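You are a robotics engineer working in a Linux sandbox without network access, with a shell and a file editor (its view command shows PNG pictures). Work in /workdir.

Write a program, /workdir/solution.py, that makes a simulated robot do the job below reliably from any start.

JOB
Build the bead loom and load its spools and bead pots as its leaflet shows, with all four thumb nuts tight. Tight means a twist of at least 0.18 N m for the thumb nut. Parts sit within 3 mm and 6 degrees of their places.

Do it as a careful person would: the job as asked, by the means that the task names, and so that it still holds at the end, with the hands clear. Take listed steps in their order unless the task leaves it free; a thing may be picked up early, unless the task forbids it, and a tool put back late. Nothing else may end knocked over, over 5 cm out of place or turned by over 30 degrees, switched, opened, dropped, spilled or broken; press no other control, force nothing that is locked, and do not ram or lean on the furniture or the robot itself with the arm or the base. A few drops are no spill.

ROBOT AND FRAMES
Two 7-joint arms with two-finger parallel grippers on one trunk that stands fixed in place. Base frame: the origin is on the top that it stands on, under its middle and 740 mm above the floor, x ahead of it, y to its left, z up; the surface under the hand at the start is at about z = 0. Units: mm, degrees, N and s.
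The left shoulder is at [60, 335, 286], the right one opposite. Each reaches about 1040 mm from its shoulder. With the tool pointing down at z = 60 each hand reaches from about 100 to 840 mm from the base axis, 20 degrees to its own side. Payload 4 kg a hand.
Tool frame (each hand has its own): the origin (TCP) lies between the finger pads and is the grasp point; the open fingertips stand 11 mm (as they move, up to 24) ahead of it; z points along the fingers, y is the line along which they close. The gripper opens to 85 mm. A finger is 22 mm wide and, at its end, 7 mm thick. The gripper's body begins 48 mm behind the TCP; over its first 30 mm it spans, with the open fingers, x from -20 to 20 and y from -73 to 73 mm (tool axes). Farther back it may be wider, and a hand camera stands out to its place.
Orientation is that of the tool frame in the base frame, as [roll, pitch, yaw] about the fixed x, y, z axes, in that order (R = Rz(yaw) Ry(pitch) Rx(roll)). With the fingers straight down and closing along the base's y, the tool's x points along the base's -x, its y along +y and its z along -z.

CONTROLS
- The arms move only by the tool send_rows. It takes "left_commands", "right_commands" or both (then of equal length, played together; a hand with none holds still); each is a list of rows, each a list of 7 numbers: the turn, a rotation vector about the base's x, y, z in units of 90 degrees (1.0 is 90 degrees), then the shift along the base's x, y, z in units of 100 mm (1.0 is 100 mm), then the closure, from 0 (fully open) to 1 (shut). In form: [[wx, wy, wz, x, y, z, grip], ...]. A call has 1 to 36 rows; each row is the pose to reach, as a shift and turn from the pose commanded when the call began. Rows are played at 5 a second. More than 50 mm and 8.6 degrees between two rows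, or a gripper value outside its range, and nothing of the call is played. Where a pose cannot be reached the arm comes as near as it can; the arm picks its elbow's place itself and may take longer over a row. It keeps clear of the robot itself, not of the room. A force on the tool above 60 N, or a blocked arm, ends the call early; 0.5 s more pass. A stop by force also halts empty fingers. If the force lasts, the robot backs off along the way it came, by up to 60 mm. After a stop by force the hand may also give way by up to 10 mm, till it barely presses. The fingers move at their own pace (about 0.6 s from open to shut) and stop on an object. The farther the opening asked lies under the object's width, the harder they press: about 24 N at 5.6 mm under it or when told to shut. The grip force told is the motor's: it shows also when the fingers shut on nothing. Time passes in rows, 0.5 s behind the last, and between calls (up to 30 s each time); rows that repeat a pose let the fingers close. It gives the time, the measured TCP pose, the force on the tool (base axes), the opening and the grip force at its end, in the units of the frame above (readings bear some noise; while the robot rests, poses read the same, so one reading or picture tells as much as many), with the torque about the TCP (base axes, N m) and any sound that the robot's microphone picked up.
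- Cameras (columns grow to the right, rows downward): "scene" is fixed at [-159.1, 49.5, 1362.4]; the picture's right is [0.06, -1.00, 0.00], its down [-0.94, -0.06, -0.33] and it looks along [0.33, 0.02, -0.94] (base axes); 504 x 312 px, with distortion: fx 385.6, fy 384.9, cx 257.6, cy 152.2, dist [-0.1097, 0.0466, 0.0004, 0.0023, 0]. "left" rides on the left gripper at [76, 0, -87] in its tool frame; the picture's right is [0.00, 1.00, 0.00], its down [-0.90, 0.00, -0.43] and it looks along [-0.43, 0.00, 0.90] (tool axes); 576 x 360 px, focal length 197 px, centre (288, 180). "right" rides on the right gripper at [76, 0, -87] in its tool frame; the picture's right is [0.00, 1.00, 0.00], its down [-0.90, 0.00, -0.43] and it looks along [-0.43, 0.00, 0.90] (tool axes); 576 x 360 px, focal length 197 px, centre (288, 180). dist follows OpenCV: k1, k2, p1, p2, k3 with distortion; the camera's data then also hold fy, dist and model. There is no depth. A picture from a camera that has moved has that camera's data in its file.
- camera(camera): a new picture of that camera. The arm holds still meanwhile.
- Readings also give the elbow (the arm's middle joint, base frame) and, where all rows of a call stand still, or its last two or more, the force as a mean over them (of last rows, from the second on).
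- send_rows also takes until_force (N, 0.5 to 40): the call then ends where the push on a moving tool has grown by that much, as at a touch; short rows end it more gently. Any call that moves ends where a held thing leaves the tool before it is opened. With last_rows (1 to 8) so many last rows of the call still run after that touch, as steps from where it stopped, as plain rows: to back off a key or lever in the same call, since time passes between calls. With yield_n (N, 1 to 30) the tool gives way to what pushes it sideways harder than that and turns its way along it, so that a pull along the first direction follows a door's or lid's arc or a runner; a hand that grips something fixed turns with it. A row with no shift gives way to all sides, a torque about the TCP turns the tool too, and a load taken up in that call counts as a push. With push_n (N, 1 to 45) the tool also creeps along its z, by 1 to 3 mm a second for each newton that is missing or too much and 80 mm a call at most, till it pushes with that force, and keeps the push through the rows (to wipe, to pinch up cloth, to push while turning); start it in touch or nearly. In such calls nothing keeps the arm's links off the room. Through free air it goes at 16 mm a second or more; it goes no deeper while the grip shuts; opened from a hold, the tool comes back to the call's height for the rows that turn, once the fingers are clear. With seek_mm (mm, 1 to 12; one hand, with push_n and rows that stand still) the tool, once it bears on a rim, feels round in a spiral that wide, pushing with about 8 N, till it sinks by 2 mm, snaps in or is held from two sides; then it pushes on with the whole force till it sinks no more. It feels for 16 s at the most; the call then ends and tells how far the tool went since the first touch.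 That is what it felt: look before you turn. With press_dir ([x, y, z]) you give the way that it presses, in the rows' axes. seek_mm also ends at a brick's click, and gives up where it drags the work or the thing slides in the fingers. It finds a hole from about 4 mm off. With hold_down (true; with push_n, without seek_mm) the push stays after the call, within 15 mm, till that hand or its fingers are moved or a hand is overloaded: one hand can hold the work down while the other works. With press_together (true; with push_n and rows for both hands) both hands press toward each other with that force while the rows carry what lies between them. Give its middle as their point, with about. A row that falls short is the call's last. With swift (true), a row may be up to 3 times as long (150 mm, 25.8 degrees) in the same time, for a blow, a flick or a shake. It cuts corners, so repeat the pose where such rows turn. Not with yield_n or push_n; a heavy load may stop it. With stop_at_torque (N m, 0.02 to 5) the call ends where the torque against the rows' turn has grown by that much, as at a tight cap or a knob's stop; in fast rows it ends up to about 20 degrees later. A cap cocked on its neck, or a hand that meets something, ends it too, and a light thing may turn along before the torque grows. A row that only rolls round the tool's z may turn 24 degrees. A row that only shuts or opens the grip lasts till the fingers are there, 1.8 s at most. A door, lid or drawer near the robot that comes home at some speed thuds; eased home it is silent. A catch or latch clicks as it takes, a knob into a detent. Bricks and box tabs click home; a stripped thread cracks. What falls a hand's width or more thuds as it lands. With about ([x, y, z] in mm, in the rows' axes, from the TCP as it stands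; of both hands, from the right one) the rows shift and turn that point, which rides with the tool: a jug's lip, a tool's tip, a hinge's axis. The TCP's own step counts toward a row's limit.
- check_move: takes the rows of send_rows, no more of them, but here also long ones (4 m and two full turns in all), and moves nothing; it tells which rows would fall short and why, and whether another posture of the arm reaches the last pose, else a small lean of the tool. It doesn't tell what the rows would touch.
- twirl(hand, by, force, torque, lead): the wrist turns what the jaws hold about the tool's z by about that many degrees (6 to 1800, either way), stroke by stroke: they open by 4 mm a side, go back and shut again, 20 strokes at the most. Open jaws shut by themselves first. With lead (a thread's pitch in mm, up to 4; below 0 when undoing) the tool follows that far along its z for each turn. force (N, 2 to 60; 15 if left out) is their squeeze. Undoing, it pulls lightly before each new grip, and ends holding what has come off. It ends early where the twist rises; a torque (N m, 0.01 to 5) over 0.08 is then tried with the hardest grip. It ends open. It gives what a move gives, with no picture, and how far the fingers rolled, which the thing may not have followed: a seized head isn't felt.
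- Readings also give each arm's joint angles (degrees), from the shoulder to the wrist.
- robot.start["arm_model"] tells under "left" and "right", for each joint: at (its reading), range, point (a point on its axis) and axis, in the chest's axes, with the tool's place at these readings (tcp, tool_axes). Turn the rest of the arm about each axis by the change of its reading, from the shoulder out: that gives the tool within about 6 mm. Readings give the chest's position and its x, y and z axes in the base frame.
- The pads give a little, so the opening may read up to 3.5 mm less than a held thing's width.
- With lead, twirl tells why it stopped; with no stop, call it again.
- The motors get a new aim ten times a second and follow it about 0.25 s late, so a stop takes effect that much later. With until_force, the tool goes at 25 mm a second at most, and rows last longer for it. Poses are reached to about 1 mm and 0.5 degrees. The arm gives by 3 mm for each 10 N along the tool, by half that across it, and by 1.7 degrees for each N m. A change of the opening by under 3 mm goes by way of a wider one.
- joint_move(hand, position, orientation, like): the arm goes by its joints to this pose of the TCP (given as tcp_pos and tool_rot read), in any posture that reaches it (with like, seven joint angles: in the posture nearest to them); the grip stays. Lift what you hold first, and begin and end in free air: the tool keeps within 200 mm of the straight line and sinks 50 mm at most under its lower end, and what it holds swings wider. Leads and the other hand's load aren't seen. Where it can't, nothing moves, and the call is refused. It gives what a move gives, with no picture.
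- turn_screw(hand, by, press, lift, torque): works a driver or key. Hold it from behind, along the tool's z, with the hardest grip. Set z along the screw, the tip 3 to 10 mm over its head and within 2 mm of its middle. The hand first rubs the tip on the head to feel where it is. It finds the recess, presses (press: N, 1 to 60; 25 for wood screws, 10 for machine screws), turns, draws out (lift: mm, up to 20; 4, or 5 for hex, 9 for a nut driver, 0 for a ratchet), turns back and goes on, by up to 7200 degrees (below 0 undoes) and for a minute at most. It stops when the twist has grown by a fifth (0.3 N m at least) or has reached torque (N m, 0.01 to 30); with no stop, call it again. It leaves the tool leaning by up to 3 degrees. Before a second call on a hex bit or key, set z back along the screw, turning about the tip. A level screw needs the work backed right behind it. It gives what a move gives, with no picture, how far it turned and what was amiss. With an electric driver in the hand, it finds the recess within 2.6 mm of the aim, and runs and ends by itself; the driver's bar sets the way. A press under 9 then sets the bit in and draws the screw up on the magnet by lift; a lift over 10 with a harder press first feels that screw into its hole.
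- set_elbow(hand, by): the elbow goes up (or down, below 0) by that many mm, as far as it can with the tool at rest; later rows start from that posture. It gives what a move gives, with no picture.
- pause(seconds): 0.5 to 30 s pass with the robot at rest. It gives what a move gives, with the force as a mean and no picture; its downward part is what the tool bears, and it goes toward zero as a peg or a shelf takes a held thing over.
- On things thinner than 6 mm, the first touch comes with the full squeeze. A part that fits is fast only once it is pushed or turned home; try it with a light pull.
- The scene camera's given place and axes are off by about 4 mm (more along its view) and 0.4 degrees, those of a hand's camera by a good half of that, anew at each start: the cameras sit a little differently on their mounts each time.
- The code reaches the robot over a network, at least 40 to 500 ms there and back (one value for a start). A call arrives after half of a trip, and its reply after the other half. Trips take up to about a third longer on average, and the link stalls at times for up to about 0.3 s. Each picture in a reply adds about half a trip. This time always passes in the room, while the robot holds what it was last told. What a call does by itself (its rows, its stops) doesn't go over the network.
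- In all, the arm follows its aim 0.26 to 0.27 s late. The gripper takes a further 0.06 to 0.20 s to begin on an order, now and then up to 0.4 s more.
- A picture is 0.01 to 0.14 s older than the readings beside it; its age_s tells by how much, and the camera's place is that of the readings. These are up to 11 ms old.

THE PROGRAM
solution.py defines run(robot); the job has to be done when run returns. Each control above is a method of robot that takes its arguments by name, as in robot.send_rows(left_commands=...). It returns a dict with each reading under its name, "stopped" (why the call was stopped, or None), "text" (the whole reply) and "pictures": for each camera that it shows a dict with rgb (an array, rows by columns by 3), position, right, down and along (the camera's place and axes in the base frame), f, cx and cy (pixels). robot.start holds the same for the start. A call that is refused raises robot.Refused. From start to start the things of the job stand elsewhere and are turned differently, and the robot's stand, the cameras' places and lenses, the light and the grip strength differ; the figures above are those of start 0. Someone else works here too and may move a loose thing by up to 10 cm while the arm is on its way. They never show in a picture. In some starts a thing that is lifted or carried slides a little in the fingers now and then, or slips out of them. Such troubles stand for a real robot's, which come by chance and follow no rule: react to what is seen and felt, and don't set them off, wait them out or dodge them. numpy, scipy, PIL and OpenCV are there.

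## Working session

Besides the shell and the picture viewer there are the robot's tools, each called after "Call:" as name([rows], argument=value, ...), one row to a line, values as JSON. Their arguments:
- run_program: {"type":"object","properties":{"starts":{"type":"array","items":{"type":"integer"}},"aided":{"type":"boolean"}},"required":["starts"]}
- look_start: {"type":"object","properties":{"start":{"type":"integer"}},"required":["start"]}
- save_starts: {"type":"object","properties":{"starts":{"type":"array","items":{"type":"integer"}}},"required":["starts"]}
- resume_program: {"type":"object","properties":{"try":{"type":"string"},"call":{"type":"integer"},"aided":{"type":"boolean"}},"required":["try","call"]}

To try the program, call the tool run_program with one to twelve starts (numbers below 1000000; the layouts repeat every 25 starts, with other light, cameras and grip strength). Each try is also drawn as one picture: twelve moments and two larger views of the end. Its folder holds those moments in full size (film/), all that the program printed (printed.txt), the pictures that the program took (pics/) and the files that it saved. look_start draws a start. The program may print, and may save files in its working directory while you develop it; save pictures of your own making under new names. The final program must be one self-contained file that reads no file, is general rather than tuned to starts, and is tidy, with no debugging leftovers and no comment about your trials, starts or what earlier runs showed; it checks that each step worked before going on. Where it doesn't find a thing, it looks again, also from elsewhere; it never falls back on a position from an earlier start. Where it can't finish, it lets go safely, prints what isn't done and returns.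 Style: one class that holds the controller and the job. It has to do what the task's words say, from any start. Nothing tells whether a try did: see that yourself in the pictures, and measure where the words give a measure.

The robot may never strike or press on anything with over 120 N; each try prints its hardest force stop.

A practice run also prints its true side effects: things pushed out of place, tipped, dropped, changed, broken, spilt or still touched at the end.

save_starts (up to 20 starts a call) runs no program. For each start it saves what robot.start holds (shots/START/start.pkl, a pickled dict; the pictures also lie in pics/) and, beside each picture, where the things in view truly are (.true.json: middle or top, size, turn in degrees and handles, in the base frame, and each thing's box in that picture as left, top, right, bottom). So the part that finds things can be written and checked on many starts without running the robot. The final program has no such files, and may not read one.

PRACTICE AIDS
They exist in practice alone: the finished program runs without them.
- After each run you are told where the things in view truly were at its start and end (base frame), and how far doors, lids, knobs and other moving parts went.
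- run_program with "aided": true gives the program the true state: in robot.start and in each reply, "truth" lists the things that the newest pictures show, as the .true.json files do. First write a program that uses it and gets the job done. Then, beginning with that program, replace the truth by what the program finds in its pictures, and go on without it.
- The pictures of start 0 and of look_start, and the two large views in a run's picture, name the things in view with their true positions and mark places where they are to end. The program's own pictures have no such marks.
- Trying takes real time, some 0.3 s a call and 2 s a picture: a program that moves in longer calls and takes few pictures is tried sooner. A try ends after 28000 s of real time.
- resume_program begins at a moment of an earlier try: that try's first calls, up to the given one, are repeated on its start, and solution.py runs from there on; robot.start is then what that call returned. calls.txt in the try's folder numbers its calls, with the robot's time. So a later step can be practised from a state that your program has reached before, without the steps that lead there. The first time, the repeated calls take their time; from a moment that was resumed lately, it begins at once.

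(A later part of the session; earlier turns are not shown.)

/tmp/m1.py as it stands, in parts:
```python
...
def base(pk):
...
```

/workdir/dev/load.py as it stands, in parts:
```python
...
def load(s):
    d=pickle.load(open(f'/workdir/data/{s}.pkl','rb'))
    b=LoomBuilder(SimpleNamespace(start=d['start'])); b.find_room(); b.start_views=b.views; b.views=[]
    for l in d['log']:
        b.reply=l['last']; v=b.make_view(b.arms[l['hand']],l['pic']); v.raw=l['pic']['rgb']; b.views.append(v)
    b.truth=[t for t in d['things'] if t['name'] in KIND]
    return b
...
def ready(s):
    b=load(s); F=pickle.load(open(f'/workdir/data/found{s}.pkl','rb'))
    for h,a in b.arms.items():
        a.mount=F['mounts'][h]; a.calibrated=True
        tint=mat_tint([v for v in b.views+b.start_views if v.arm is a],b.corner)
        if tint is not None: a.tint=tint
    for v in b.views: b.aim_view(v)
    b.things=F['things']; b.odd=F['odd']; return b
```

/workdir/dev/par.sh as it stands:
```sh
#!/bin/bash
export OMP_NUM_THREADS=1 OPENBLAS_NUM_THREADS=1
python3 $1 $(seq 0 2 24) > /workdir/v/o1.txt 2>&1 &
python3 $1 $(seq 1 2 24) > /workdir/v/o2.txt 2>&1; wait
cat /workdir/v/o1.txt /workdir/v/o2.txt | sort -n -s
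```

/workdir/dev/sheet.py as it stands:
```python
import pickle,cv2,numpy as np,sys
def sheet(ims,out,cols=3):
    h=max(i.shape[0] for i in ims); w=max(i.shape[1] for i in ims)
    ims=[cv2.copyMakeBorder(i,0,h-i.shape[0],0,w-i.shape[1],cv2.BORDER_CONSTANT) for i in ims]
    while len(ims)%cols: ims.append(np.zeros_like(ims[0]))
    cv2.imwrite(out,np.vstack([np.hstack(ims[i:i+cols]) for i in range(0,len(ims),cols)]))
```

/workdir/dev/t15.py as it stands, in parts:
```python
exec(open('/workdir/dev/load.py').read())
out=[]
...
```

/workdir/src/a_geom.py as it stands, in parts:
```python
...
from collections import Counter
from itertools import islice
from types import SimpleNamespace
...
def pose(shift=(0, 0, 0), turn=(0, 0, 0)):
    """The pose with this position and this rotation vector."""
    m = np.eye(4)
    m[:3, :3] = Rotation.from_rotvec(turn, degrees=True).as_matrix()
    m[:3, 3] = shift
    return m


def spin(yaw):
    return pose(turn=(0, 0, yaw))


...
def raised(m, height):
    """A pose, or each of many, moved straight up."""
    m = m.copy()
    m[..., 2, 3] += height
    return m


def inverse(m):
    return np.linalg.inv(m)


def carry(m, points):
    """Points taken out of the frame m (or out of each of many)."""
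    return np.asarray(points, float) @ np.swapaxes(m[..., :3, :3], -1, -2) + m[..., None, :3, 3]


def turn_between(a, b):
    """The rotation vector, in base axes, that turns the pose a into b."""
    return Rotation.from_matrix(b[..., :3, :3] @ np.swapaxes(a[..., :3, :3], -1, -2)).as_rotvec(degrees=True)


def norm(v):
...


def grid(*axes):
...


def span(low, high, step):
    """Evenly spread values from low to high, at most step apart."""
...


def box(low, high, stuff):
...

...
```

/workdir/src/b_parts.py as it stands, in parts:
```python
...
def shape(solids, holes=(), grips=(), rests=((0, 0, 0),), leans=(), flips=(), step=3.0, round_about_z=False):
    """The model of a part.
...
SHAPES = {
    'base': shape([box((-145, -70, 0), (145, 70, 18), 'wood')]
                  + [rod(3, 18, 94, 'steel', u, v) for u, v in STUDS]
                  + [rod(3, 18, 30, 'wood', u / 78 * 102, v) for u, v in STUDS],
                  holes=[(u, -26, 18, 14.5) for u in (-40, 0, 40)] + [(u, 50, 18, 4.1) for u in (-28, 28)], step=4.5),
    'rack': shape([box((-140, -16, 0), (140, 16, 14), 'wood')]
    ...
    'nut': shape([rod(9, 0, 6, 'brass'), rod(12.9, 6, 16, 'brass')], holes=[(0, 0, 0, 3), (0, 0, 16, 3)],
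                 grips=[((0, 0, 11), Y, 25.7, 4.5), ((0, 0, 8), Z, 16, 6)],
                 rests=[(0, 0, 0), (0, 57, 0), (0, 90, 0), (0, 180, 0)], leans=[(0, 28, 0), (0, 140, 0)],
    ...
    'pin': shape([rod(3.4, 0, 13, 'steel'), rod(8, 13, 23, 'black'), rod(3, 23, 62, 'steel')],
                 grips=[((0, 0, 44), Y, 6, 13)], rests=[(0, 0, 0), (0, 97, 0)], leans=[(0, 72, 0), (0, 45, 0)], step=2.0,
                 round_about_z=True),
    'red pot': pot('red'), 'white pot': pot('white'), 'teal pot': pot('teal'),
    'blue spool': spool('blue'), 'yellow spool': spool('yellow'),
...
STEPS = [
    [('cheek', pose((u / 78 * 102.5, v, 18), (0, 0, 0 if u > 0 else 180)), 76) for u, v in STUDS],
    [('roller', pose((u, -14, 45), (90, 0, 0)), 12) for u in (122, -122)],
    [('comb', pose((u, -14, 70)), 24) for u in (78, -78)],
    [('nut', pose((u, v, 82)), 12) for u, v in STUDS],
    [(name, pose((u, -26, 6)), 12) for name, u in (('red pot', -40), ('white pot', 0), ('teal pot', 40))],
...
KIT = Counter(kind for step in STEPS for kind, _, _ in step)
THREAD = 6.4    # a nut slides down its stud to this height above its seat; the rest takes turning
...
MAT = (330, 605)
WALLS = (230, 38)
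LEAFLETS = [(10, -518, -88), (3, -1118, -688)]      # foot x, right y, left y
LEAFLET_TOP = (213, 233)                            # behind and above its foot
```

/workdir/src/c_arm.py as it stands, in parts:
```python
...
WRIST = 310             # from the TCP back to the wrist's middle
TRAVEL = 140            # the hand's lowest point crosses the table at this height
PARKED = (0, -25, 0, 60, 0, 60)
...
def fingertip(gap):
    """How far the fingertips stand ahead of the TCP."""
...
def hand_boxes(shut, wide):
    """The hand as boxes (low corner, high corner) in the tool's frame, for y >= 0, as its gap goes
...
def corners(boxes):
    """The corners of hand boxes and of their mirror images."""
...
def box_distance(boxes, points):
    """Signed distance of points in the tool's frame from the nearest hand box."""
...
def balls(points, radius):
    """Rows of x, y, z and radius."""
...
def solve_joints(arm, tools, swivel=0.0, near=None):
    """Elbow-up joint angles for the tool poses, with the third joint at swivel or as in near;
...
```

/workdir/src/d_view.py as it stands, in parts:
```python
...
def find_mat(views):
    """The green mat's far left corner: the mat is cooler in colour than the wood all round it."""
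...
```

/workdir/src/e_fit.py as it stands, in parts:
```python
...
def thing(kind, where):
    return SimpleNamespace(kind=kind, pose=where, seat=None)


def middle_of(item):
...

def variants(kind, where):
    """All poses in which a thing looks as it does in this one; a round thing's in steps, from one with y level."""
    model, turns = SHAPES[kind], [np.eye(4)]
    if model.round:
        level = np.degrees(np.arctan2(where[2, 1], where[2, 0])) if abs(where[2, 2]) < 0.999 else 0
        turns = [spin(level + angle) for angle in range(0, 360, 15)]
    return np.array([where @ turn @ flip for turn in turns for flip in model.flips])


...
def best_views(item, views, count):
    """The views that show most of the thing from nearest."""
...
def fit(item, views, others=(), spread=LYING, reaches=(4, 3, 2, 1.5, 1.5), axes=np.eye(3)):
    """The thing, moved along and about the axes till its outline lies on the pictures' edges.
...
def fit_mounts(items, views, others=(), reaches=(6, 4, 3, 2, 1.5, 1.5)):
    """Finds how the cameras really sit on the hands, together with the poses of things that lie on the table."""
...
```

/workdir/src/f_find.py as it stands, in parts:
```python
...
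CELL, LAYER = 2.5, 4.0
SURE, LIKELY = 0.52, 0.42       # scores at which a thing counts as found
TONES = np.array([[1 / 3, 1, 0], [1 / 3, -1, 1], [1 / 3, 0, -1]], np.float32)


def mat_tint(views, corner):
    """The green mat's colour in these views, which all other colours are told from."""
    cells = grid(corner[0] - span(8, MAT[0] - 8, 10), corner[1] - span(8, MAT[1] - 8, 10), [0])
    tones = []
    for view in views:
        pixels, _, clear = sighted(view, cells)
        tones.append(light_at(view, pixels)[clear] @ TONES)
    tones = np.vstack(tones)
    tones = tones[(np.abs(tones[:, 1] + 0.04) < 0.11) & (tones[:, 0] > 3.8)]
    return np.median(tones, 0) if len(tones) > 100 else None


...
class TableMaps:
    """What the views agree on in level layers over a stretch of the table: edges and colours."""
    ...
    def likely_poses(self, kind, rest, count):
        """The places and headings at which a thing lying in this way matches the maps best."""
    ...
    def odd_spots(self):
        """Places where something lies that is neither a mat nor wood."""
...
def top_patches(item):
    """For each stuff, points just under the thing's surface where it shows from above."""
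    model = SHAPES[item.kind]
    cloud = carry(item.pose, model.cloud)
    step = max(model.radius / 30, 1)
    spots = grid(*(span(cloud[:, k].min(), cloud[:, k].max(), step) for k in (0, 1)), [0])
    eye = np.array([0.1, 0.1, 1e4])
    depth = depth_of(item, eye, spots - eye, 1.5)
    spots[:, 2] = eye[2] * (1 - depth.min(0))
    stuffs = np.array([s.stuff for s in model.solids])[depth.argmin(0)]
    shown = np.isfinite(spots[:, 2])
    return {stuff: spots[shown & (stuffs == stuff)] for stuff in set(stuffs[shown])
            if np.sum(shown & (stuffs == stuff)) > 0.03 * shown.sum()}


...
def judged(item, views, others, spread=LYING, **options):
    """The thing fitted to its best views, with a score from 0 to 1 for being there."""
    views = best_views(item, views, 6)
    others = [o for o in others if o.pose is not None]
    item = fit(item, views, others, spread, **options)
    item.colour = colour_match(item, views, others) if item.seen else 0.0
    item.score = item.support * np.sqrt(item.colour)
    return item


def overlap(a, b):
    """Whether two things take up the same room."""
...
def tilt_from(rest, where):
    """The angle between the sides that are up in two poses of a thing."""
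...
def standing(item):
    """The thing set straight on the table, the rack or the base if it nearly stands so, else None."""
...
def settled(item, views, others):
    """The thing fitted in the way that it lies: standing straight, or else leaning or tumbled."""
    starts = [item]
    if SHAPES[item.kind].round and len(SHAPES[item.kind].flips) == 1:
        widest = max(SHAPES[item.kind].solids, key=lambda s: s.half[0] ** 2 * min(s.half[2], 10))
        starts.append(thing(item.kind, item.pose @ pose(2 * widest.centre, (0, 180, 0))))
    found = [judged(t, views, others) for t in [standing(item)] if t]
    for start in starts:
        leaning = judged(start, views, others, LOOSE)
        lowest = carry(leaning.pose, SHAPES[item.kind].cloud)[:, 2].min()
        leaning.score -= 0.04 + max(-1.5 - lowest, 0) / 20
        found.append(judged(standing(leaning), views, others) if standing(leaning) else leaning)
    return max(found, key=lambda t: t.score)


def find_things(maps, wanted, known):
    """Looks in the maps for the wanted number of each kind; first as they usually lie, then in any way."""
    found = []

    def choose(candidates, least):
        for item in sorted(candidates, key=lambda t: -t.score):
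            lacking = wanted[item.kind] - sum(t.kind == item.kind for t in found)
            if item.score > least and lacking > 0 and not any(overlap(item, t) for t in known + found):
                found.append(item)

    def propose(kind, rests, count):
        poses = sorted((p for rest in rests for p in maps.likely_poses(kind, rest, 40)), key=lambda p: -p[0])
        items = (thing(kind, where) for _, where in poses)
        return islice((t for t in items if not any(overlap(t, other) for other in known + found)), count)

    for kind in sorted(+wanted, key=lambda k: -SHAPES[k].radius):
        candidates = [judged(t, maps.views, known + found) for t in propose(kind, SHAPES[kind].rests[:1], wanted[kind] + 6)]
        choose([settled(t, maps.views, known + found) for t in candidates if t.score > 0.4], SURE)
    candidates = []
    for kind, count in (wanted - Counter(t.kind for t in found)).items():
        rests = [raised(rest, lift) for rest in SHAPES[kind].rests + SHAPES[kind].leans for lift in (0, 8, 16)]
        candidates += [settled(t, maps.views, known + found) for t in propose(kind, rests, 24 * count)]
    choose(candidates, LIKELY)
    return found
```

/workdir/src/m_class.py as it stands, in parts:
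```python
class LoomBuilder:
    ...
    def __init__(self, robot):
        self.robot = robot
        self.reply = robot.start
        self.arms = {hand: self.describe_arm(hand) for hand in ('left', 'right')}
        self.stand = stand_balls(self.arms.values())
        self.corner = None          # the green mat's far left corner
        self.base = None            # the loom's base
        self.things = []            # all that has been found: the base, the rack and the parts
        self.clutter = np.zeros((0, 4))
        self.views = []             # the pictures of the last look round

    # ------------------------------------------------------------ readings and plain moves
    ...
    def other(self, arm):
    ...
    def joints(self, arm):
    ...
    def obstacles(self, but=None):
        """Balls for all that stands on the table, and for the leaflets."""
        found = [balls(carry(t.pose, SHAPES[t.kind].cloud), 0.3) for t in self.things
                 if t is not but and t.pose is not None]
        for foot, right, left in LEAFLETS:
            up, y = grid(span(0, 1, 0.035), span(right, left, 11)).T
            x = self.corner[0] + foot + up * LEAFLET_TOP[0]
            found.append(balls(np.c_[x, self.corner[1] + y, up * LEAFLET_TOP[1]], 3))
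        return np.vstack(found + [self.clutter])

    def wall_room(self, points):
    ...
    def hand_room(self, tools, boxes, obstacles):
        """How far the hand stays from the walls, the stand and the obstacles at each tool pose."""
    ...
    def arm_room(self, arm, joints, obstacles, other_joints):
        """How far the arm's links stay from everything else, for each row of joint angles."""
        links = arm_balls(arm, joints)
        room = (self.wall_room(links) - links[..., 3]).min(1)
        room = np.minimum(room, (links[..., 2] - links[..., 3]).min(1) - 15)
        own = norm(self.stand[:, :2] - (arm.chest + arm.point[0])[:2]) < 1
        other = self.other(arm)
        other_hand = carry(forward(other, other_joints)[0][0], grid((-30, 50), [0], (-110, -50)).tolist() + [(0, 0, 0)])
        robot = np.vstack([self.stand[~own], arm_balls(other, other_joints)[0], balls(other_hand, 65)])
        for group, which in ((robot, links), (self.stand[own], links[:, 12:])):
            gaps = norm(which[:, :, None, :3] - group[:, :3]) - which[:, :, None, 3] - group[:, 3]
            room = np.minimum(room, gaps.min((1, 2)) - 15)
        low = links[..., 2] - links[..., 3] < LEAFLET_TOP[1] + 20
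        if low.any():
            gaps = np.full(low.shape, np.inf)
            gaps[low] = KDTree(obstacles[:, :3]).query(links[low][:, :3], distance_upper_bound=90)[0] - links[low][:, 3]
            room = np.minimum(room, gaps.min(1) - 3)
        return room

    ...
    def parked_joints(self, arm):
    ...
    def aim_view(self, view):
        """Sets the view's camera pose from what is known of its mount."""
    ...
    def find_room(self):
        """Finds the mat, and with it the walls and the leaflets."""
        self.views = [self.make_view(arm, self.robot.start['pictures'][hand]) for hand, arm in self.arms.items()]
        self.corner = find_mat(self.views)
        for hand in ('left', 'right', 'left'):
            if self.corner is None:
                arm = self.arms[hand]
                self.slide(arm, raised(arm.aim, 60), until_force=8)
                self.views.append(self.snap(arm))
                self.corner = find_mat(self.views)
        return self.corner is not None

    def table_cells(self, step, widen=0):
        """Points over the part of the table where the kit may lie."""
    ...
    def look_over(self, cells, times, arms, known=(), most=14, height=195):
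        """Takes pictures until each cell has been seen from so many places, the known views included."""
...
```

View /workdir/v/a.png

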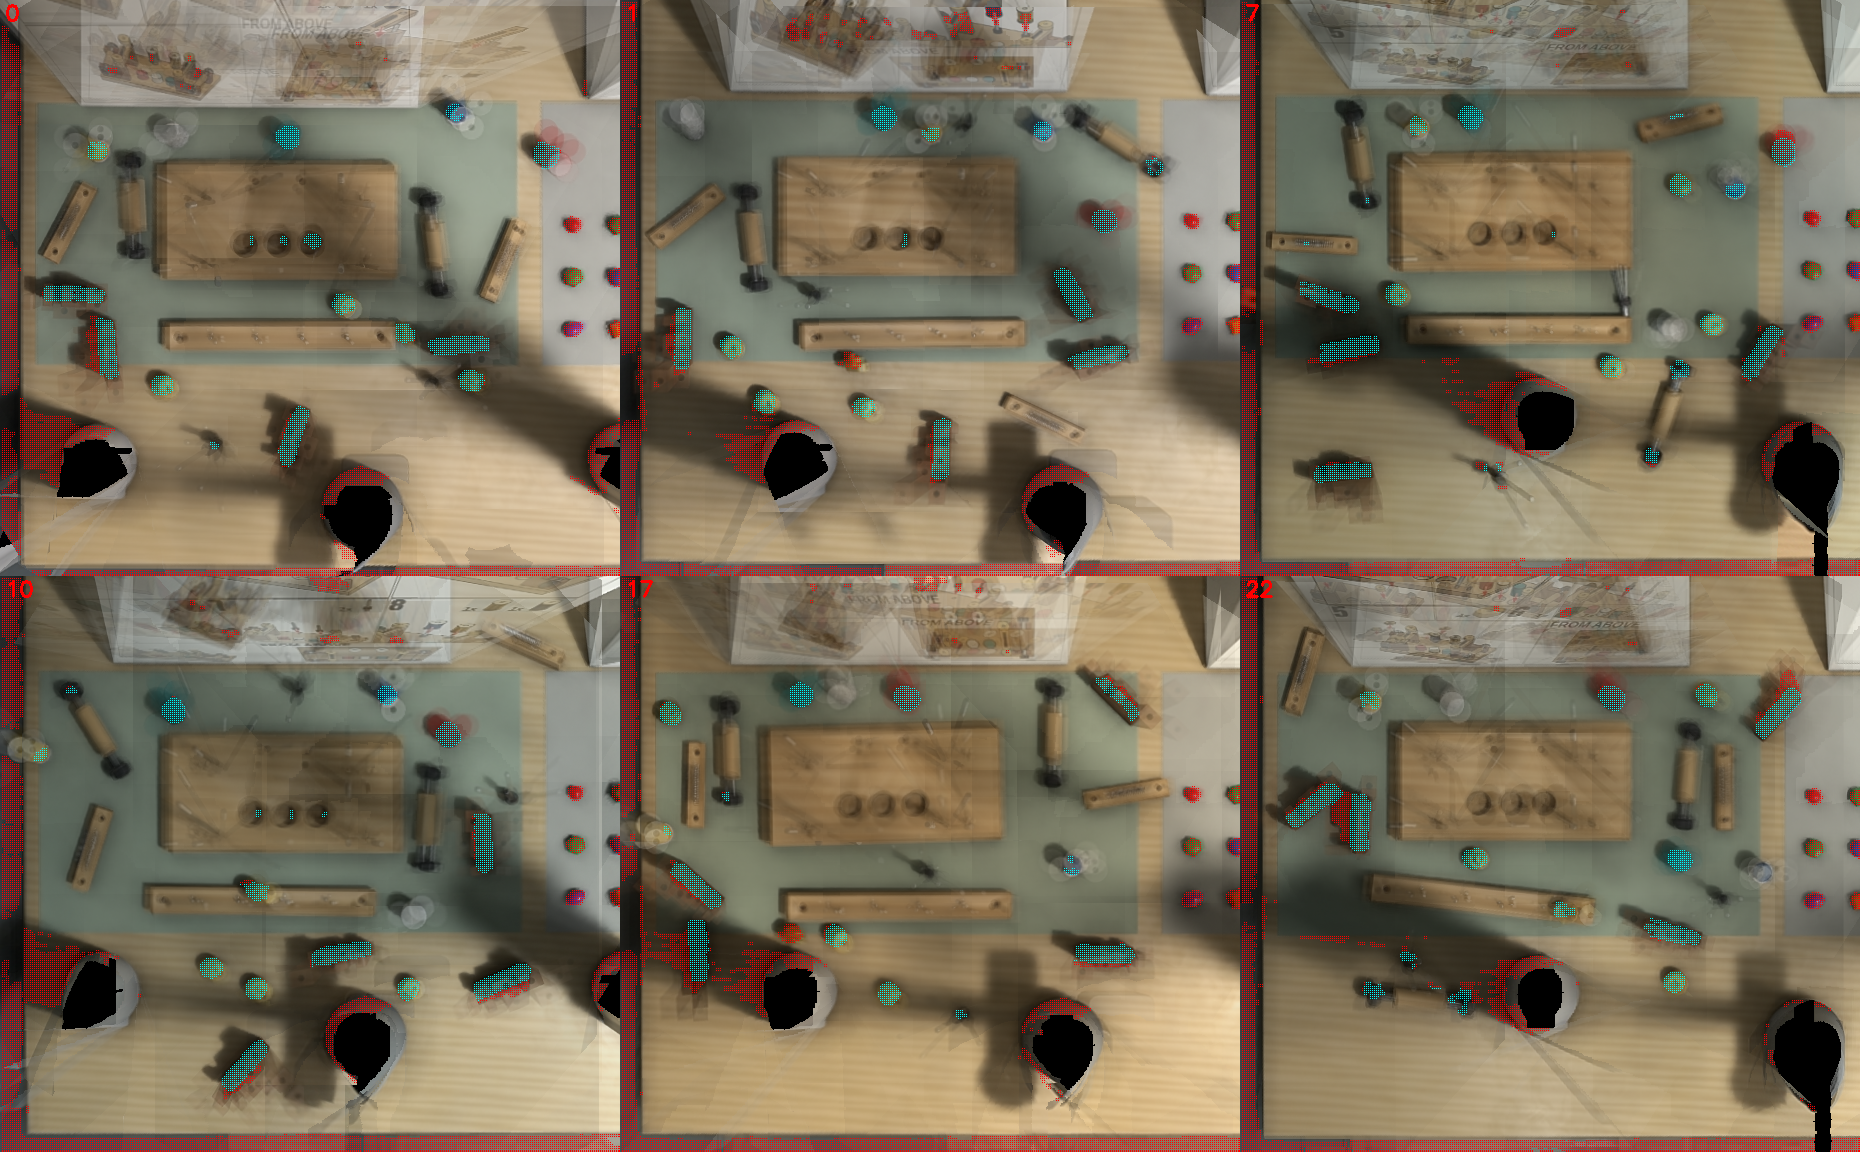

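```bash
cd /workdir; python3 - <<'E'
import re
def sub(f,a,b):
    s=open(f).read(); assert s.count(a)==1,(f,a,s.count(a)); open(f,'w').write(s.replace(a,b))
sub('src/a_geom.py','from itertools import islice','from functools import cache\nfrom itertools import islice, product')
sub('src/b_parts.py',"""    'red pot': pot""","""    'leaflet': shape([box((6, -210, -2), (303, 210, 0), 'white')], step=9.0),
    'red pot': pot""")
sub('src/b_parts.py',"""LEAFLETS = [(10, -518, -88), (3, -1118, -688)]      # foot x, right y, left y
LEAFLET_TOP = (213, 233)                            # behind and above its foot
""","""LEAFLETS = [pose((5, y, 0), (0, -60, 0)) for y in (-306, -903)]     # roughly
NEIGHBOUR = -640    # the things of another job lie to the right of this
""")
sub('src/b_parts.py',"grips=[((0, 0, 11), Y, 25.7, 4.5), ((0, 0, 8), Z, 16, 6)]","grips=[((0, 0, 11), Y, 25.7, 4.5), ((0, 0, 8), Y, 25.7, 4), ((0, 0, 8), Z, 16, 6)]")
sub('src/b_parts.py',"""grips=[((0, 0, 44), Y, 6, 13)], rests=[(0, 0, 0), (0, 97, 0)], leans=[(0, 72, 0), (0, 45, 0)], step=2.0,
                 round_about_z=True),""","""grips=[((0, 0, 44), Y, 6, 13), ((0, 0, 18), Y, 16, 4)],
                 rests=[(0, 0, 0), (0, 97, 0)], leans=[(0, 72, 0), (0, 45, 0)], step=2.0, round_about_z=True),""")
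sub('src/c_arm.py','TRAVEL = 140 ','TRAVEL = 130 ')
sub('src/m_class.py',"""        self.clutter = np.zeros((0, 4))
        self.views = []             # the pictures of the last look round
""","""        self.leaflets = []
        self.clutter = np.zeros((0, 4))
        self.views = []             # the pictures of the first look round
        self.failures = []          # the arms and tool poses with which something went wrong
""")
sub('src/m_class.py',"""        found = [balls(carry(t.pose, SHAPES[t.kind].cloud), 0.3) for t in self.things
                 if t is not but and t.pose is not None]
        for foot, right, left in LEAFLETS:
            up, y = grid(span(0, 1, 0.035), span(right, left, 11)).T
            x = self.corner[0] + foot + up * LEAFLET_TOP[0]
            found.append(balls(np.c_[x, self.corner[1] + y, up * LEAFLET_TOP[1]], 3))
        return np.vstack(found + [self.clutter])
""","""        return np.vstack([balls(cloud_of(t), 0.3) for t in self.things if t is not but]
                         + [balls(cloud_of(t), 3) for t in self.leaflets] + [self.clutter])
""")
sub('src/m_class.py',"low = links[..., 2] - links[..., 3] < LEAFLET_TOP[1] + 20","low = links[..., 2] - links[..., 3] < obstacles[:, 2].max() + 20")
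sub('src/m_class.py',"""                self.corner = find_mat(self.views)
        return self.corner is not None
""","""                self.corner = find_mat(self.views)
        if self.corner is not None:
            self.leaflets = [t for leaflet in LEAFLETS for t in self.leaflet_places(leaflet, [-20], (-60, 60))]
        return self.corner is not None

    def leaflet_places(self, leaflet, xs, ys):
        return [thing('leaflet', pose((*self.corner + shift, 0)) @ leaflet) for shift in grid(xs, ys)]
""")
sub('src/m_class.py',"""        for foot, right, left in LEAFLETS:
            hidden |= (cells[:, 0] > x + foot - 10) & (cells[:, 1] > y + right - 10) & (cells[:, 1] < y + left + 10)
""","""        for leaflet in LEAFLETS:
            hidden |= (cells[:, 0] > x - 5) & (np.abs(cells[:, 1] - y - leaflet[1, 3]) < 220)
""")
sub('src/e_fit.py',"""def variants(""","""def cloud_of(item):
    return carry(item.pose, SHAPES[item.kind].cloud)


def variants(""")
sub('src/f_find.py',"""    others = [o for o in others if o.pose is not None]
""","""    others = [o for o in others if o is not item]
""")
s=open('src/f_find.py').read()
s=s.replace("carry(item.pose, model.cloud)","cloud_of(item)").replace("carry(leaning.pose, SHAPES[item.kind].cloud)","cloud_of(leaning)")
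open('src/f_find.py','w').write(s)
E
cat > dev/t16.py <<'E'
exec(open('/workdir/dev/load.py').read())
for s in map(int,sys.argv[1:]):
    b=ready(s); t0=time.time(); o=[]
    for L in LEAFLETS:
        F=[]
        for t in b.leaflet_places(L,(-16,0),span(-60,60,20)):
            F.append(fit(t,best_views(t,b.views+b.start_views,6),b.things,np.array([12,15,1e-3,1e-3,1e-3,1e-3]),(9,6,4,2,1.5)))
        F.sort(key=lambda t:-t.support); f=F[0]; sec=[g for g in F if norm((g.pose-f.pose)[:2,3])>4]
        o.append(f"{(f.pose-L)[:2,3]-b.corner} {f.support:.2f} n{f.seen} next {(sec[0].pose-L)[:2,3]-b.corner} {sec[0].support:.2f}")
    print(s,*o,round(time.time()-t0,1))
E
bash dev/par.sh dev/t16.py
```

```text
0 [-19.08  39.05] 0.48 n503 next [-18.3   28.42] 0.40 [-10.21   0.2 ] 0.88 n77 next [-10.19  -8.28] 0.83 0.9
1 [-2.61  3.18] 0.67 n384 next [-2.64 13.29] 0.62 [-6.56  2.  ] 0.70 n165 next [-6.77 19.87] 0.55 1.0
2 [-0.44  2.52] 0.78 n319 next [-0.37 13.65] 0.65 [-5.16  4.88] 0.95 n72 next [-4.94 -5.16] 0.81 0.6
3 [-11.08  24.74] 0.73 n437 next [-2.77 24.32] 0.57 [-4.49 -4.94] 0.85 n76 next [-4.71  2.4 ] 0.70 1.0
4 [ -2.85 -19.27] 0.54 n214 next [-1.5  -8.32] 0.50 [-8.56 -7.39] 0.78 n93 next [-8.28  2.82] 0.68 0.6
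5 [ 1.54 -1.04] 0.68 n421 next [  1.56 -11.04] 0.56 [-1.01 -0.3 ] 0.95 n69 next [-1.   -9.11] 0.90 0.8
6 [1.54 1.41] 0.80 n289 next [ 1.72 -7.99] 0.68 [-4.21  3.2 ] 0.78 n165 next [-3.81 -6.81] 0.71 0.7
7 [1.5  3.33] 0.81 n232 next [ 1.58 17.62] 0.63 [-2.62  5.25] 0.86 n148 next [ -2.56 -54.67] 0.78 0.7
8 [ 2.03 -3.49] 0.67 n425 next [  1.97 -12.23] 0.58 [-5.6  -0.76] 0.93 n79 next [-5.55 -8.89] 0.89 0.7
9 [-0.88  0.9 ] 0.69 n367 next [-0.88 11.07] 0.54 [-5.78  3.32] 0.70 n161 next [-5.75 -7.23] 0.64 0.9
10 [ 2.96 -1.39] 0.60 n270 next [ 2.83 -8.86] 0.48 [ -3.53 -13.27] 0.79 n96 next [-3.54 -4.44] 0.68 0.5
11 [0.12 0.81] 0.72 n410 next [ 0.27 -7.9 ] 0.63 [-5.22  2.96] 0.75 n201 next [ -3.41 -68.62] 0.67 0.9
12 [ 3.16 -2.6 ] 0.71 n320 next [  3.14 -10.88] 0.60 [-1.55 -0.71] 0.64 n160 next [ -1.61 -11.22] 0.59 0.8
13 [3.5  1.39] 0.76 n387 next [ 3.59 -9.06] 0.57 [-0.88  4.17] 0.77 n109 next [-1.11 -6.25] 0.72 0.8
14 [2.17 1.52] 0.75 n408 next [ 2.29 11.54] 0.65 [ -1.66 -10.49] 0.52 n142 next [-1.61 -0.04] 0.51 0.9
15 [1.99 4.26] 0.67 n419 next [2.11 9.76] 0.67 [-1.34  5.15] 0.96 n86 next [-1.38 -2.56] 0.81 0.6
16 [-2.21  1.  ] 0.69 n425 next [-8.94  1.76] 0.51 [-8.19 -6.4 ] 0.64 n195 next [-7.73  3.17] 0.61 0.9
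17 [1.67 2.8 ] 0.80 n433 next [ 1.8  -5.92] 0.61 [-3.43  4.7 ] 0.70 n144 next [-3.83 -5.13] 0.70 0.8
18 [ -3.12 -41.46] 0.66 n362 next [ -3.1  -59.82] 0.62 [-4.91  2.03] 0.75 n119 next [-4.89 -6.73] 0.73 0.5
19 [-0.84  5.04] 0.89 n282 next [-0.72 15.08] 0.73 [-3.53 -3.61] 0.62 n131 next [-5.71  7.33] 0.61 0.6
20 [0.66 0.53] 0.77 n290 next [ 0.82 42.52] 0.61 [-1.42  1.27] 0.63 n223 next [-8.57  5.86] 0.59 0.8
21 [0.04 1.37] 0.73 n420 next [ 0.15 11.09] 0.56 [-2.54 -7.58] 0.89 n65 next [-2.99  1.5 ] 0.69 0.8
22 [-0.67  0.95] 0.69 n289 next [-0.65 41.81] 0.58 [-7.16  3.58] 0.83 n175 next [-7.17 -6.99] 0.73 0.7
23 [ 1.45 -0.47] 0.76 n403 next [ 1.65 40.58] 0.58 [-5.26  2.49] 0.86 n65 next [-5.24 -4.41] 0.81 0.9
24 [1.88 1.26] 0.84 n372 next [ 2.03 10.83] 0.66 [-3.87 -7.04] 0.86 n68 next [-3.07  2.6 ] 0.77 1.0
```

```bash
cd /workdir; cat > src/g_grip.py <<'E'
# ---------------------------------------------------------------- grips

STEEPEST = 64       # the most that the hand leans from straight down


@cache
def grips_of(kind):
    """The ways to hold a part: the tool's pose in the part's frame, the part's width there, and how unsure the hold is."""
    model, found = SHAPES[kind], []
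    for rank, (point, axis, width, depth) in enumerate(model.grips):
        angles = [0] if model.round and axis[2] else range(0, 360, 15)
        sides = [1] if model.round and not axis[2] else [1, -1]
        offsets = [(aside, deep, (aside != 0) + (deep < depth)) for aside in (0, -7, 7) for deep in {depth, min(depth, 4)}]
        for angle, side, (aside, deep, cost) in product(angles, sides, offsets + [(-9, 2, 6), (9, 2, 6)]):
            ahead = pose(turn=axis * angle)[:3, :3] @ np.roll(axis, 1)
            tool = pose(point)
            tool[:3, :3] = np.c_[np.cross(side * axis, ahead), side * axis, ahead]
            tool = tool @ pose((aside, 0, deep - fingertip(width)))
            if box_distance(hand_boxes(width, width), carry(inverse(tool), model.cloud)).min() > -0.6:
                found.append(SimpleNamespace(tool=tool, width=width, cost=rank + cost))
    return found


def awkwardness(tools):
    """What it costs to come at a part with these tool poses: the hand's lean, and the slope along which it closes."""
    lean = np.degrees(np.arccos(np.clip(-tools[..., 2, 2], -1, 1)))
    slope = np.degrees(np.arcsin(np.clip(np.abs(tools[..., 2, 1]), 0, 1)))
    return np.where((lean < STEEPEST) & (slope < 50), (lean / 20) ** 2 + (slope / 7) ** 2, np.inf)


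def backed(tools, height):
    """Tool poses moved up by the height, in the plane of the finger pads."""
    closing = tools[..., :3, 1]
    up = Z - closing * closing[..., 2:]
    tools = tools.copy()
    tools[..., :3, 3] += up / up[..., 2:] * np.asarray(height)[..., None]
    return tools


def lowest(tools, points):
    return carry(tools, points)[..., 2].min(-1)


E
sed -i 's/        lowest = cloud_of(leaning)\[:, 2\].min()/        bottom = cloud_of(leaning)[:, 2].min()/; s/max(-1.5 - lowest, 0)/max(-1.5 - bottom, 0)/' src/f_find.py
cat > src/n_search.py <<'E'

    # ------------------------------------------------------------ finding the kit

    def lacking(self):
        return KIT + Counter(rack=1) - Counter(t.kind for t in self.things)

    def loose(self):
        return [t for t in self.things if t.kind in KIT and t.seat is None and all(t is not a.held for a in self.arms.values())]

    def forget(self, item):
        self.things = [t for t in self.things if t is not item]

    def cells_round(self, point, radius):
        cells = self.table_cells(min(radius / 3, 30), widen=60)
        return cells[norm(cells[:, :2] - point[:2]) < radius]

    def maps_of(self, views, cells):
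        return TableMaps(views, cells.min(0) - 30, cells.max(0) + 30)

    def calibrate(self, items):
        """Finds from the first look round how the cameras sit on the hands."""
        fit_mounts(items, self.views, self.things)
        for arm in self.arms.values():
            own = [view for view in self.views if view.arm is arm]
            arm.calibrated = sum(len(best_views(item, own, 3)) for item in items if own) > 2
        for view in self.views:
            self.aim_view(view)

    def find_kit(self):
        """Looks over the table for the base, the leaflets and the parts. Returns whether the base is there."""
        arms, cells = list(self.arms.values()), self.table_cells(30)
        for height in (195, 240):
            self.views += self.look_over(cells, 3, arms, most=22, height=height)
            for arm in arms:
                arm.tint = mat_tint([view for view in self.views if view.arm is arm], self.corner, arm.tint)
            maps = TableMaps(self.views, self.corner - MAT - 60, self.corner + 20)
            places = maps.likely_poses('base', SHAPES['base'].rests[0], 1)
            if places:
                self.base = thing('base', places[0][1])
                self.things = [self.base]
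                self.calibrate(self.things)
                if judged(self.base, self.views, []).score > LIKELY:
                    break
        else:
            return False
        self.find_leaflets()
        for arm in arms:
            own = [view for view in self.views if view.arm is arm]
            self.views += self.look_over(self.cells_round(middle_of(self.base), 150), 3, [arm], own, most=3)
        self.calibrate([self.base])
        maps = self.maps_of(self.views, cells)
        self.things += find_things(maps, self.lacking(), self.things)
        self.calibrate([t for t in self.things if standing(t)])
        spots = maps.odd_spots()
        spots = spots[spots[:, 1] < self.corner[1] + NEIGHBOUR]
        known = KDTree(np.vstack([cloud_of(t)[:, :2] for t in self.things]))
        self.clutter = balls(np.c_[spots, np.full(len(spots), 6)][known.query(spots)[0] > 10], 3)
        self.look_closer(maps)
        return True

    def find_leaflets(self):
        self.leaflets, slack = [], np.array([12, 15, 1e-3, 1e-3, 1e-3, 1e-3])
        for leaflet in LEAFLETS:
            fits = [fit(t, best_views(t, self.views, 6), self.things, slack, (9, 6, 4, 2, 1.5))
                    for t in self.leaflet_places(leaflet, (-16, 0), span(-60, 60, 20))]
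            best = max(fits, key=lambda t: t.support)
            self.leaflets += [thing('leaflet', pose((0, y, 0)) @ best.pose) for y in (-10, 10)]

    def look_closer(self, maps):
        """Looks from near by at the places in the maps that are most like the parts still lacking."""
        for kind in self.lacking():
            visited = []
            for item in proposals(maps, kind, all_rests(kind), self.things):
                if not self.lacking()[kind] or len(visited) == 4:
                    break
                if all(norm(middle_of(item) - place) > 50 for place in visited):
                    visited.append(middle_of(item))
                    self.search(self.cells_round(visited[-1], 40), times=4, height=160, trust=True)

    def search(self, cells, times=3, height=175, trust=False):
        """Looks over the cells anew: checks the things known to lie there, unless they are trusted, and finds lacking ones."""
        views = self.look_over(cells, times, self.ready_arms(), most=len(cells) // 30 + 2 * times, height=height) if len(cells) else []
        if not views:
            return None
        maps, region = self.maps_of(views, cells), KDTree(cells[:, :2])
        if not trust:
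            self.sight_base(views, search=False)
            for item in self.loose() + [t for t in self.things if t.kind == 'rack']:
                if region.query(middle_of(item)[:2])[0] < 25:
                    seen = settled(item, views, [t for t in self.things if t is not item])
                    if seen.score > LIKELY:
                        item.pose = seen.pose
                    else:
                        self.forget(item)
        self.things += find_things(maps, self.lacking(), self.things)
        return maps

    def find_again(self, kind, point):
        """Looks for a part that has gone: round the point, and then all over the table."""
        count = sum(t.kind == kind for t in self.things)
        for cells in (self.cells_round(point, 130), self.table_cells(30, widen=60)):
            maps = self.search(cells)
            if maps and sum(t.kind == kind for t in self.things) <= count:
                self.look_closer(maps)
            if sum(t.kind == kind for t in self.things) > count:
                return True
        return False

    def move_base(self, where):
        for item in self.things:
            if item.seat is not None:
                item.pose = where @ inverse(self.base.pose) @ item.pose
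        self.base.pose = where

    def sight_base(self, views, search=True):
        """Corrects the base's place from the views, or finds it anew if it isn't there. Returns whether it was."""
        others = [t for t in self.things if t is not self.base]
        seen = judged(self.base, views, others, reaches=(6, 4, 2, 1.5, 1.5))
        if seen.score > GLIMPSED and (search or seen.seen > 150):
            self.move_base(seen.pose)
            return True
        if search:
            cells = self.cells_round(middle_of(self.base), 250)
            views = self.look_over(cells, 2, self.ready_arms())
            places = self.maps_of(views, cells).likely_poses('base', SHAPES['base'].rests[0], 3)
            fits = [judged(thing('base', where @ spin(yaw)), views, []) for _, where in places for yaw in (0, 180)]
            best = max([judged(self.base, views, others)] + fits, key=lambda t: t.score)
            if best.score > GLIMPSED:
                self.move_base(best.pose)
        return False

    def ready_arms(self):
        return [arm for arm in self.arms.values() if arm.calibrated]
E
cat > src/p_plan.py <<'E'

    # ------------------------------------------------------------ planning

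    def ways_down(self, item, poses, grip, arms, sweep=0):
        """For each arm that can, the handiest way to come down on the item, or with it, in one of these like poses.
        With sweep, the hand must have room to roll back by that angle."""
        tools = poses @ grip.tool
        cost, gap = np.full(len(tools), np.inf), np.zeros(len(tools))
        obstacles = self.obstacles(item)
        for extra, price in ((16, 0), (8, 1.5)):
            boxes = hand_boxes(grip.width, min(grip.width + extra, 85))
            floor = lowest(tools, corners(boxes))
            room = np.where((floor > 2) & (cost > awkwardness(tools) + price), 15.0, 0)
            for height, roll in [(h, 0) for h in (0, 12, 28, 50, 80, 120)] + [(0, r) for r in range(0, sweep, 30)]:
                clear = room > 1.5
                if clear.any():
                    moved = backed(tools[clear], height) @ spin(-roll)
                    room[clear] = np.minimum(room[clear], self.hand_room(moved, boxes, obstacles))
            total = np.where(room > 1.5, awkwardness(tools) + price + np.maximum(6 - room, 0) ** 2 / 4, np.inf)
            gap[total < cost] = min(grip.width + extra, 85)
            cost = np.minimum(cost, total)
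        keep = np.isfinite(cost)
        if not keep.any():
            return {}
        poses, tools, cost, gap, floor = (np.repeat(v[keep], 3, 0) for v in (poses, tools, cost, gap, floor))
        tops = backed(tools, TRAVEL - np.minimum(floor, lowest(poses, SHAPES[item.kind].cloud[::7])))
        swivel, ways = np.resize([0, -30, 30], len(tools)), {}
        for arm in arms:
            low, reached = solve_joints(arm, tools, swivel)
            high, also_reached = solve_joints(arm, tops, near=low)
            rolled = low[:, 6] - sweep * np.sign(arm.axis[6] @ arm.tool_axes[2])
            good = np.flatnonzero(reached & also_reached & (np.abs(rolled) < arm.range[6, 1] - 10))
            if len(good):
                room = np.minimum(*(self.arm_room(arm, q[good], obstacles, self.parked_joints(self.other(arm))) for q in (low, high)))
                total = (cost[good] + np.abs(swivel[good]) / 25 + np.maximum(15 - room, 0) ** 2 / 40 + 0.4 * arm.parked
                         + np.abs(high[good] - self.joints(arm)).max(1) / 300 + self.misgivings(arm, tools[good]))
                i = good[np.argmin(np.where(room > 0, total, np.inf))]
                if room.max() > 0:
                    ways[arm.hand] = SimpleNamespace(arm=arm, cost=total[room > 0].min(), pose=poses[i], tool=tools[i],
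                                                     top=tops[i], joints=high[i], gap=gap[i], floor=floor[i])
        return ways

    def misgivings(self, arm, tools):
        """A cost for tool poses like those with which something went wrong before."""
        return sum(5 * ((norm(tools[:, :3, 3] - tool[:3, 3]) < 25) & (norm(turn_between(tool, tools)) < 40))
                   for failed, tool in self.failures if failed is arm)

    def seat_target(self, place):
        kind, seat, _ = place
        poses = variants(kind, self.base.pose @ raised(seat, THREAD if kind == 'nut' else 0))
        return SimpleNamespace(kind=kind, place=place, poses=poses[np.abs(poses[:, 2, 1]) < 0.01], cost=0)

    def table_targets(self, item):
        """Free places on the table to set a part down, in each way that it can lie, to take it anew."""
        model, targets = SHAPES[item.kind], []
        cells = self.table_cells(20)
        cells = cells[(np.abs(cells[:, :2] - self.corner + (270, 320)) < (230, 270)).all(1)]
        obstacles = np.vstack([self.obstacles(item), self.stand])
        room = KDTree(obstacles[obstacles[:, 2] < 100, :2]).query(cells[:, :2])[0]
        room = np.minimum(room, norm(cells[:, None, :2] - self.stand[:, :2]).min(1) - 110) - model.radius
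        for _ in range(3):
            spot = cells[room.argmax()] * (1, 1, 0)
            if room.max() < 8:
                break
            room[norm(cells - spot) < 100] = 0
            for rest in model.rests:
                turn = min(tilt_from(model.rests[0], rest @ flip) for flip in model.flips)
                poses = np.array([pose(spot, (0, 0, yaw)) @ rest @ flip for yaw in range(0, 360, 15) for flip in model.flips])
                if turn < 2 * STEEPEST:
                    targets.append(SimpleNamespace(kind=item.kind, place=None, poses=poses,
                                                   cost=8 * (1 + item.moves) + 2 * (turn / 40) ** 2))
        return targets

    def cheapest(self, pairs, best=None):
        """The cheapest plan to take an item to a target, of these pairs; or the given one if none is better."""
        options, known = [], {}
        for item, target in pairs:
            grips, lying = grips_of(item.kind), variants(item.kind, item.pose)
            tools = np.array([grip.tool for grip in grips])
            least = target.cost + sum(awkwardness(poses[:, None] @ tools).min(0) for poses in (lying, target.poses))
            options += [(grip.cost + bound, item, lying, target, grip) for grip, bound in zip(grips, least) if bound < np.inf]

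        def ways(key, item, poses, grip):
            if (id(key), id(grip)) not in known:
                known[id(key), id(grip)] = self.ways_down(item, poses, grip, self.ready_arms())
            return known[id(key), id(grip)]

        for bound, item, lying, target, grip in sorted(options, key=lambda option: option[0]):
            if best and bound > best.cost - 1:
                break
            for hand, take in ways(item, item, lying, grip).items():
                put = ways(target, item, target.poses, grip).get(hand)
                cost = grip.cost + target.cost + take.cost + put.cost if put else np.inf
                if cost < (best.cost if best else np.inf):
                    best = SimpleNamespace(cost=cost, item=item, grip=grip, take=take, target=target)
        return best

    def in_the_way(self, target):
        """The loose parts that lie where the target's part has to come down."""
        cloud = carry(target.poses[0], SHAPES[target.kind].cloud)
        footprint, found = KDTree(cloud[:, :2]), []
        for item in self.loose():
            points = cloud_of(item)
            if footprint.query(points[points[:, 2] > cloud[:, 2].min(), :2])[0].min(initial=np.inf) < 3:
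                found.append(item)
        return found

    def plan(self, places):
        """How to go on filling the places: straight away, by way of the table, or by first moving a part aside."""
        targets = [self.seat_target(place) for place in places]
        blockers = [self.in_the_way(target) for target in targets]
        items = [item for item in self.loose() if any(item.kind == target.kind for target in targets)]
        best = self.cheapest([(item, target) for item in items for target, parts in zip(targets, blockers)
                              if item.kind == target.kind and all(part is item for part in parts)])
        if best is None or best.cost > 11:
            best = self.cheapest([(item, target) for item in items for target in self.table_targets(item)], best)
        if best is None and items:
            wanted = np.array([middle_of(item) for item in items] + [target.poses[0][:3, 3] for target in targets])
            near = [t for t in self.loose() if t.moves == 0 and norm(wanted - middle_of(t)).min() < 60 + SHAPES[t.kind].radius]
            best = self.cheapest([(item, target) for item in near for target in self.table_targets(item)])
        return best
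E
python3 - <<'E'
def sub(f,a,b):
    s=open(f).read(); assert s.count(a)==1,(f,a,s.count(a)); open(f,'w').write(s.replace(a,b))
f='/workdir/src/f_find.py'
sub(f,"SURE, LIKELY = 0.52, 0.42       # scores at which a thing counts as found","SURE, LIKELY = 0.52, 0.42       # scores at which a thing counts as found\nGLIMPSED = 0.3                  # and at which one picture confirms a known thing")
sub(f,"def mat_tint(views, corner):","def mat_tint(views, corner, otherwise):")
sub(f,"    tones = []\n","    tones = [np.zeros((0, 3))]\n")
sub(f,"if len(tones) > 100 else None","if len(tones) > 100 else otherwise")
sub(f,'''def find_things(''','''def all_rests(kind):
    """The ways in which a thing may lie or lean, on the table or on something low."""
    return [raised(rest, lift) for rest in SHAPES[kind].rests + SHAPES[kind].leans for lift in (0, 8, 16)]


def proposals(maps, kind, rests, known):
    """Things of this kind that the maps suggest, the likeliest first."""
    poses = sorted((p for rest in rests for p in maps.likely_poses(kind, rest, 40)), key=lambda p: -p[0])
    items = (thing(kind, where) for _, where in poses)
    return (t for t in items if not any(overlap(t, other) for other in known))


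def find_things(''')
sub(f,'''    def propose(kind, rests, count):
        poses = sorted((p for rest in rests for p in maps.likely_poses(kind, rest, 40)), key=lambda p: -p[0])
        items = (thing(kind, where) for _, where in poses)
        return islice((t for t in items if not any(overlap(t, other) for other in known + found)), count)
''','''    def propose(kind, rests, count):
        return islice(proposals(maps, kind, rests, known + found), count)
''')
sub(f,'''        rests = [raised(rest, lift) for rest in SHAPES[kind].rests + SHAPES[kind].leans for lift in (0, 8, 16)]
        candidates += [settled(t, maps.views, known + found) for t in propose(kind, rests, 24 * count)]''','''        candidates += [settled(t, maps.views, known + found) for t in propose(kind, all_rests(kind), 30 * count)]''')
sub('/workdir/src/e_fit.py',"return SimpleNamespace(kind=kind, pose=where, seat=None)","return SimpleNamespace(kind=kind, pose=where, seat=None, moves=0)")
sub('/workdir/dev/load.py',"""        tint=mat_tint([v for v in b.views+b.start_views if v.arm is a],b.corner)
        if tint is not None: a.tint=tint
""","""        a.tint=mat_tint([v for v in b.views+b.start_views if v.arm is a],b.corner,a.tint)
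""")
sub('/workdir/dev/load.py',"b.things=F['things']; b.odd=F['odd']; return b","b.things=F['things']; b.odd=F['odd']; b.base=b.things[0]\n    for t in b.things: t.moves=0\n    return b")
E
cat > dev/t17.py <<'E'
exec(open('/workdir/dev/load.py').read())
for s in map(int,sys.argv[1:]):
    b=ready(s); t0=time.process_time(); b.views+=b.start_views; b.find_leaflets(); o=[]; use=Counter()
    extra={17:('nut',(134,337,0),pose(turn=(0,0,0))),}
    for step in STEPS:
        places=list(step); n=0
        while places and n<10:
            n+=1; t1=time.process_time(); p=b.plan(places); t1=time.process_time()-t1
            if p is None:
                o.append(f"NONE {places[0][0]} {[middle_of(t).round().tolist() for t in b.loose() if t.kind==places[0][0]]} {t1:.0f}s"); break
            put=b.ways_down(p.item,p.target.poses,p.grip,[p.take.arm])[p.take.arm.hand]; use[p.take.arm.hand[0]]+=1
            tl=lambda T: np.degrees(np.arccos(min(1,-T[2,2])))
            if p.cost>6 or t1>6: o.append(f"{p.item.kind}{middle_of(p.item).round().astype(int).tolist()} {p.take.arm.hand[0]} c{p.cost:.0f}=g{p.grip.cost}+{p.take.cost:.0f}+{put.cost:.0f} t{tl(p.take.tool):.0f}/{tl(put.tool):.0f}{'' if p.target.place else ' STAGE'} {t1:.0f}s")
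            p.item.pose=put.pose; p.item.moves+=1
            p.take.arm.parked=False; b.other(p.take.arm).parked=True; b.reply=dict(b.reply); b.reply[p.take.arm.hand+'_joint angles']=put.joints
            if p.target.place: p.item.seat=p.target.place; places=[q for q in places if q is not p.target.place]
    print(s,f'{time.process_time()-t0:.0f}s',dict(use),' | '.join(o),flush=True)
E
time python3 dev/t17.py 0
```

```text
Traceback (most recent call last):
  File "/workdir/dev/t17.py", line 8, in <module>
    n+=1; t1=time.process_time(); p=b.plan(places); t1=time.process_time()-t1
                                    ~~~~~~^^^^^^^^
  File "<string>", line 1441, in plan
  File "<string>", line 1419, in cheapest
  File "<string>", line 1413, in ways
  File "<string>", line 1357, in ways_down
  File "<string>", line 336, in solve_joints
ValueError: setting an array element with a sequence. The requested array has an inhomogeneous shape after 1 dimensions. The detected shape was (7,) + inhomogeneous part.

real	0m4.581s
user	0m4.524s
sys	0m0.157s
```

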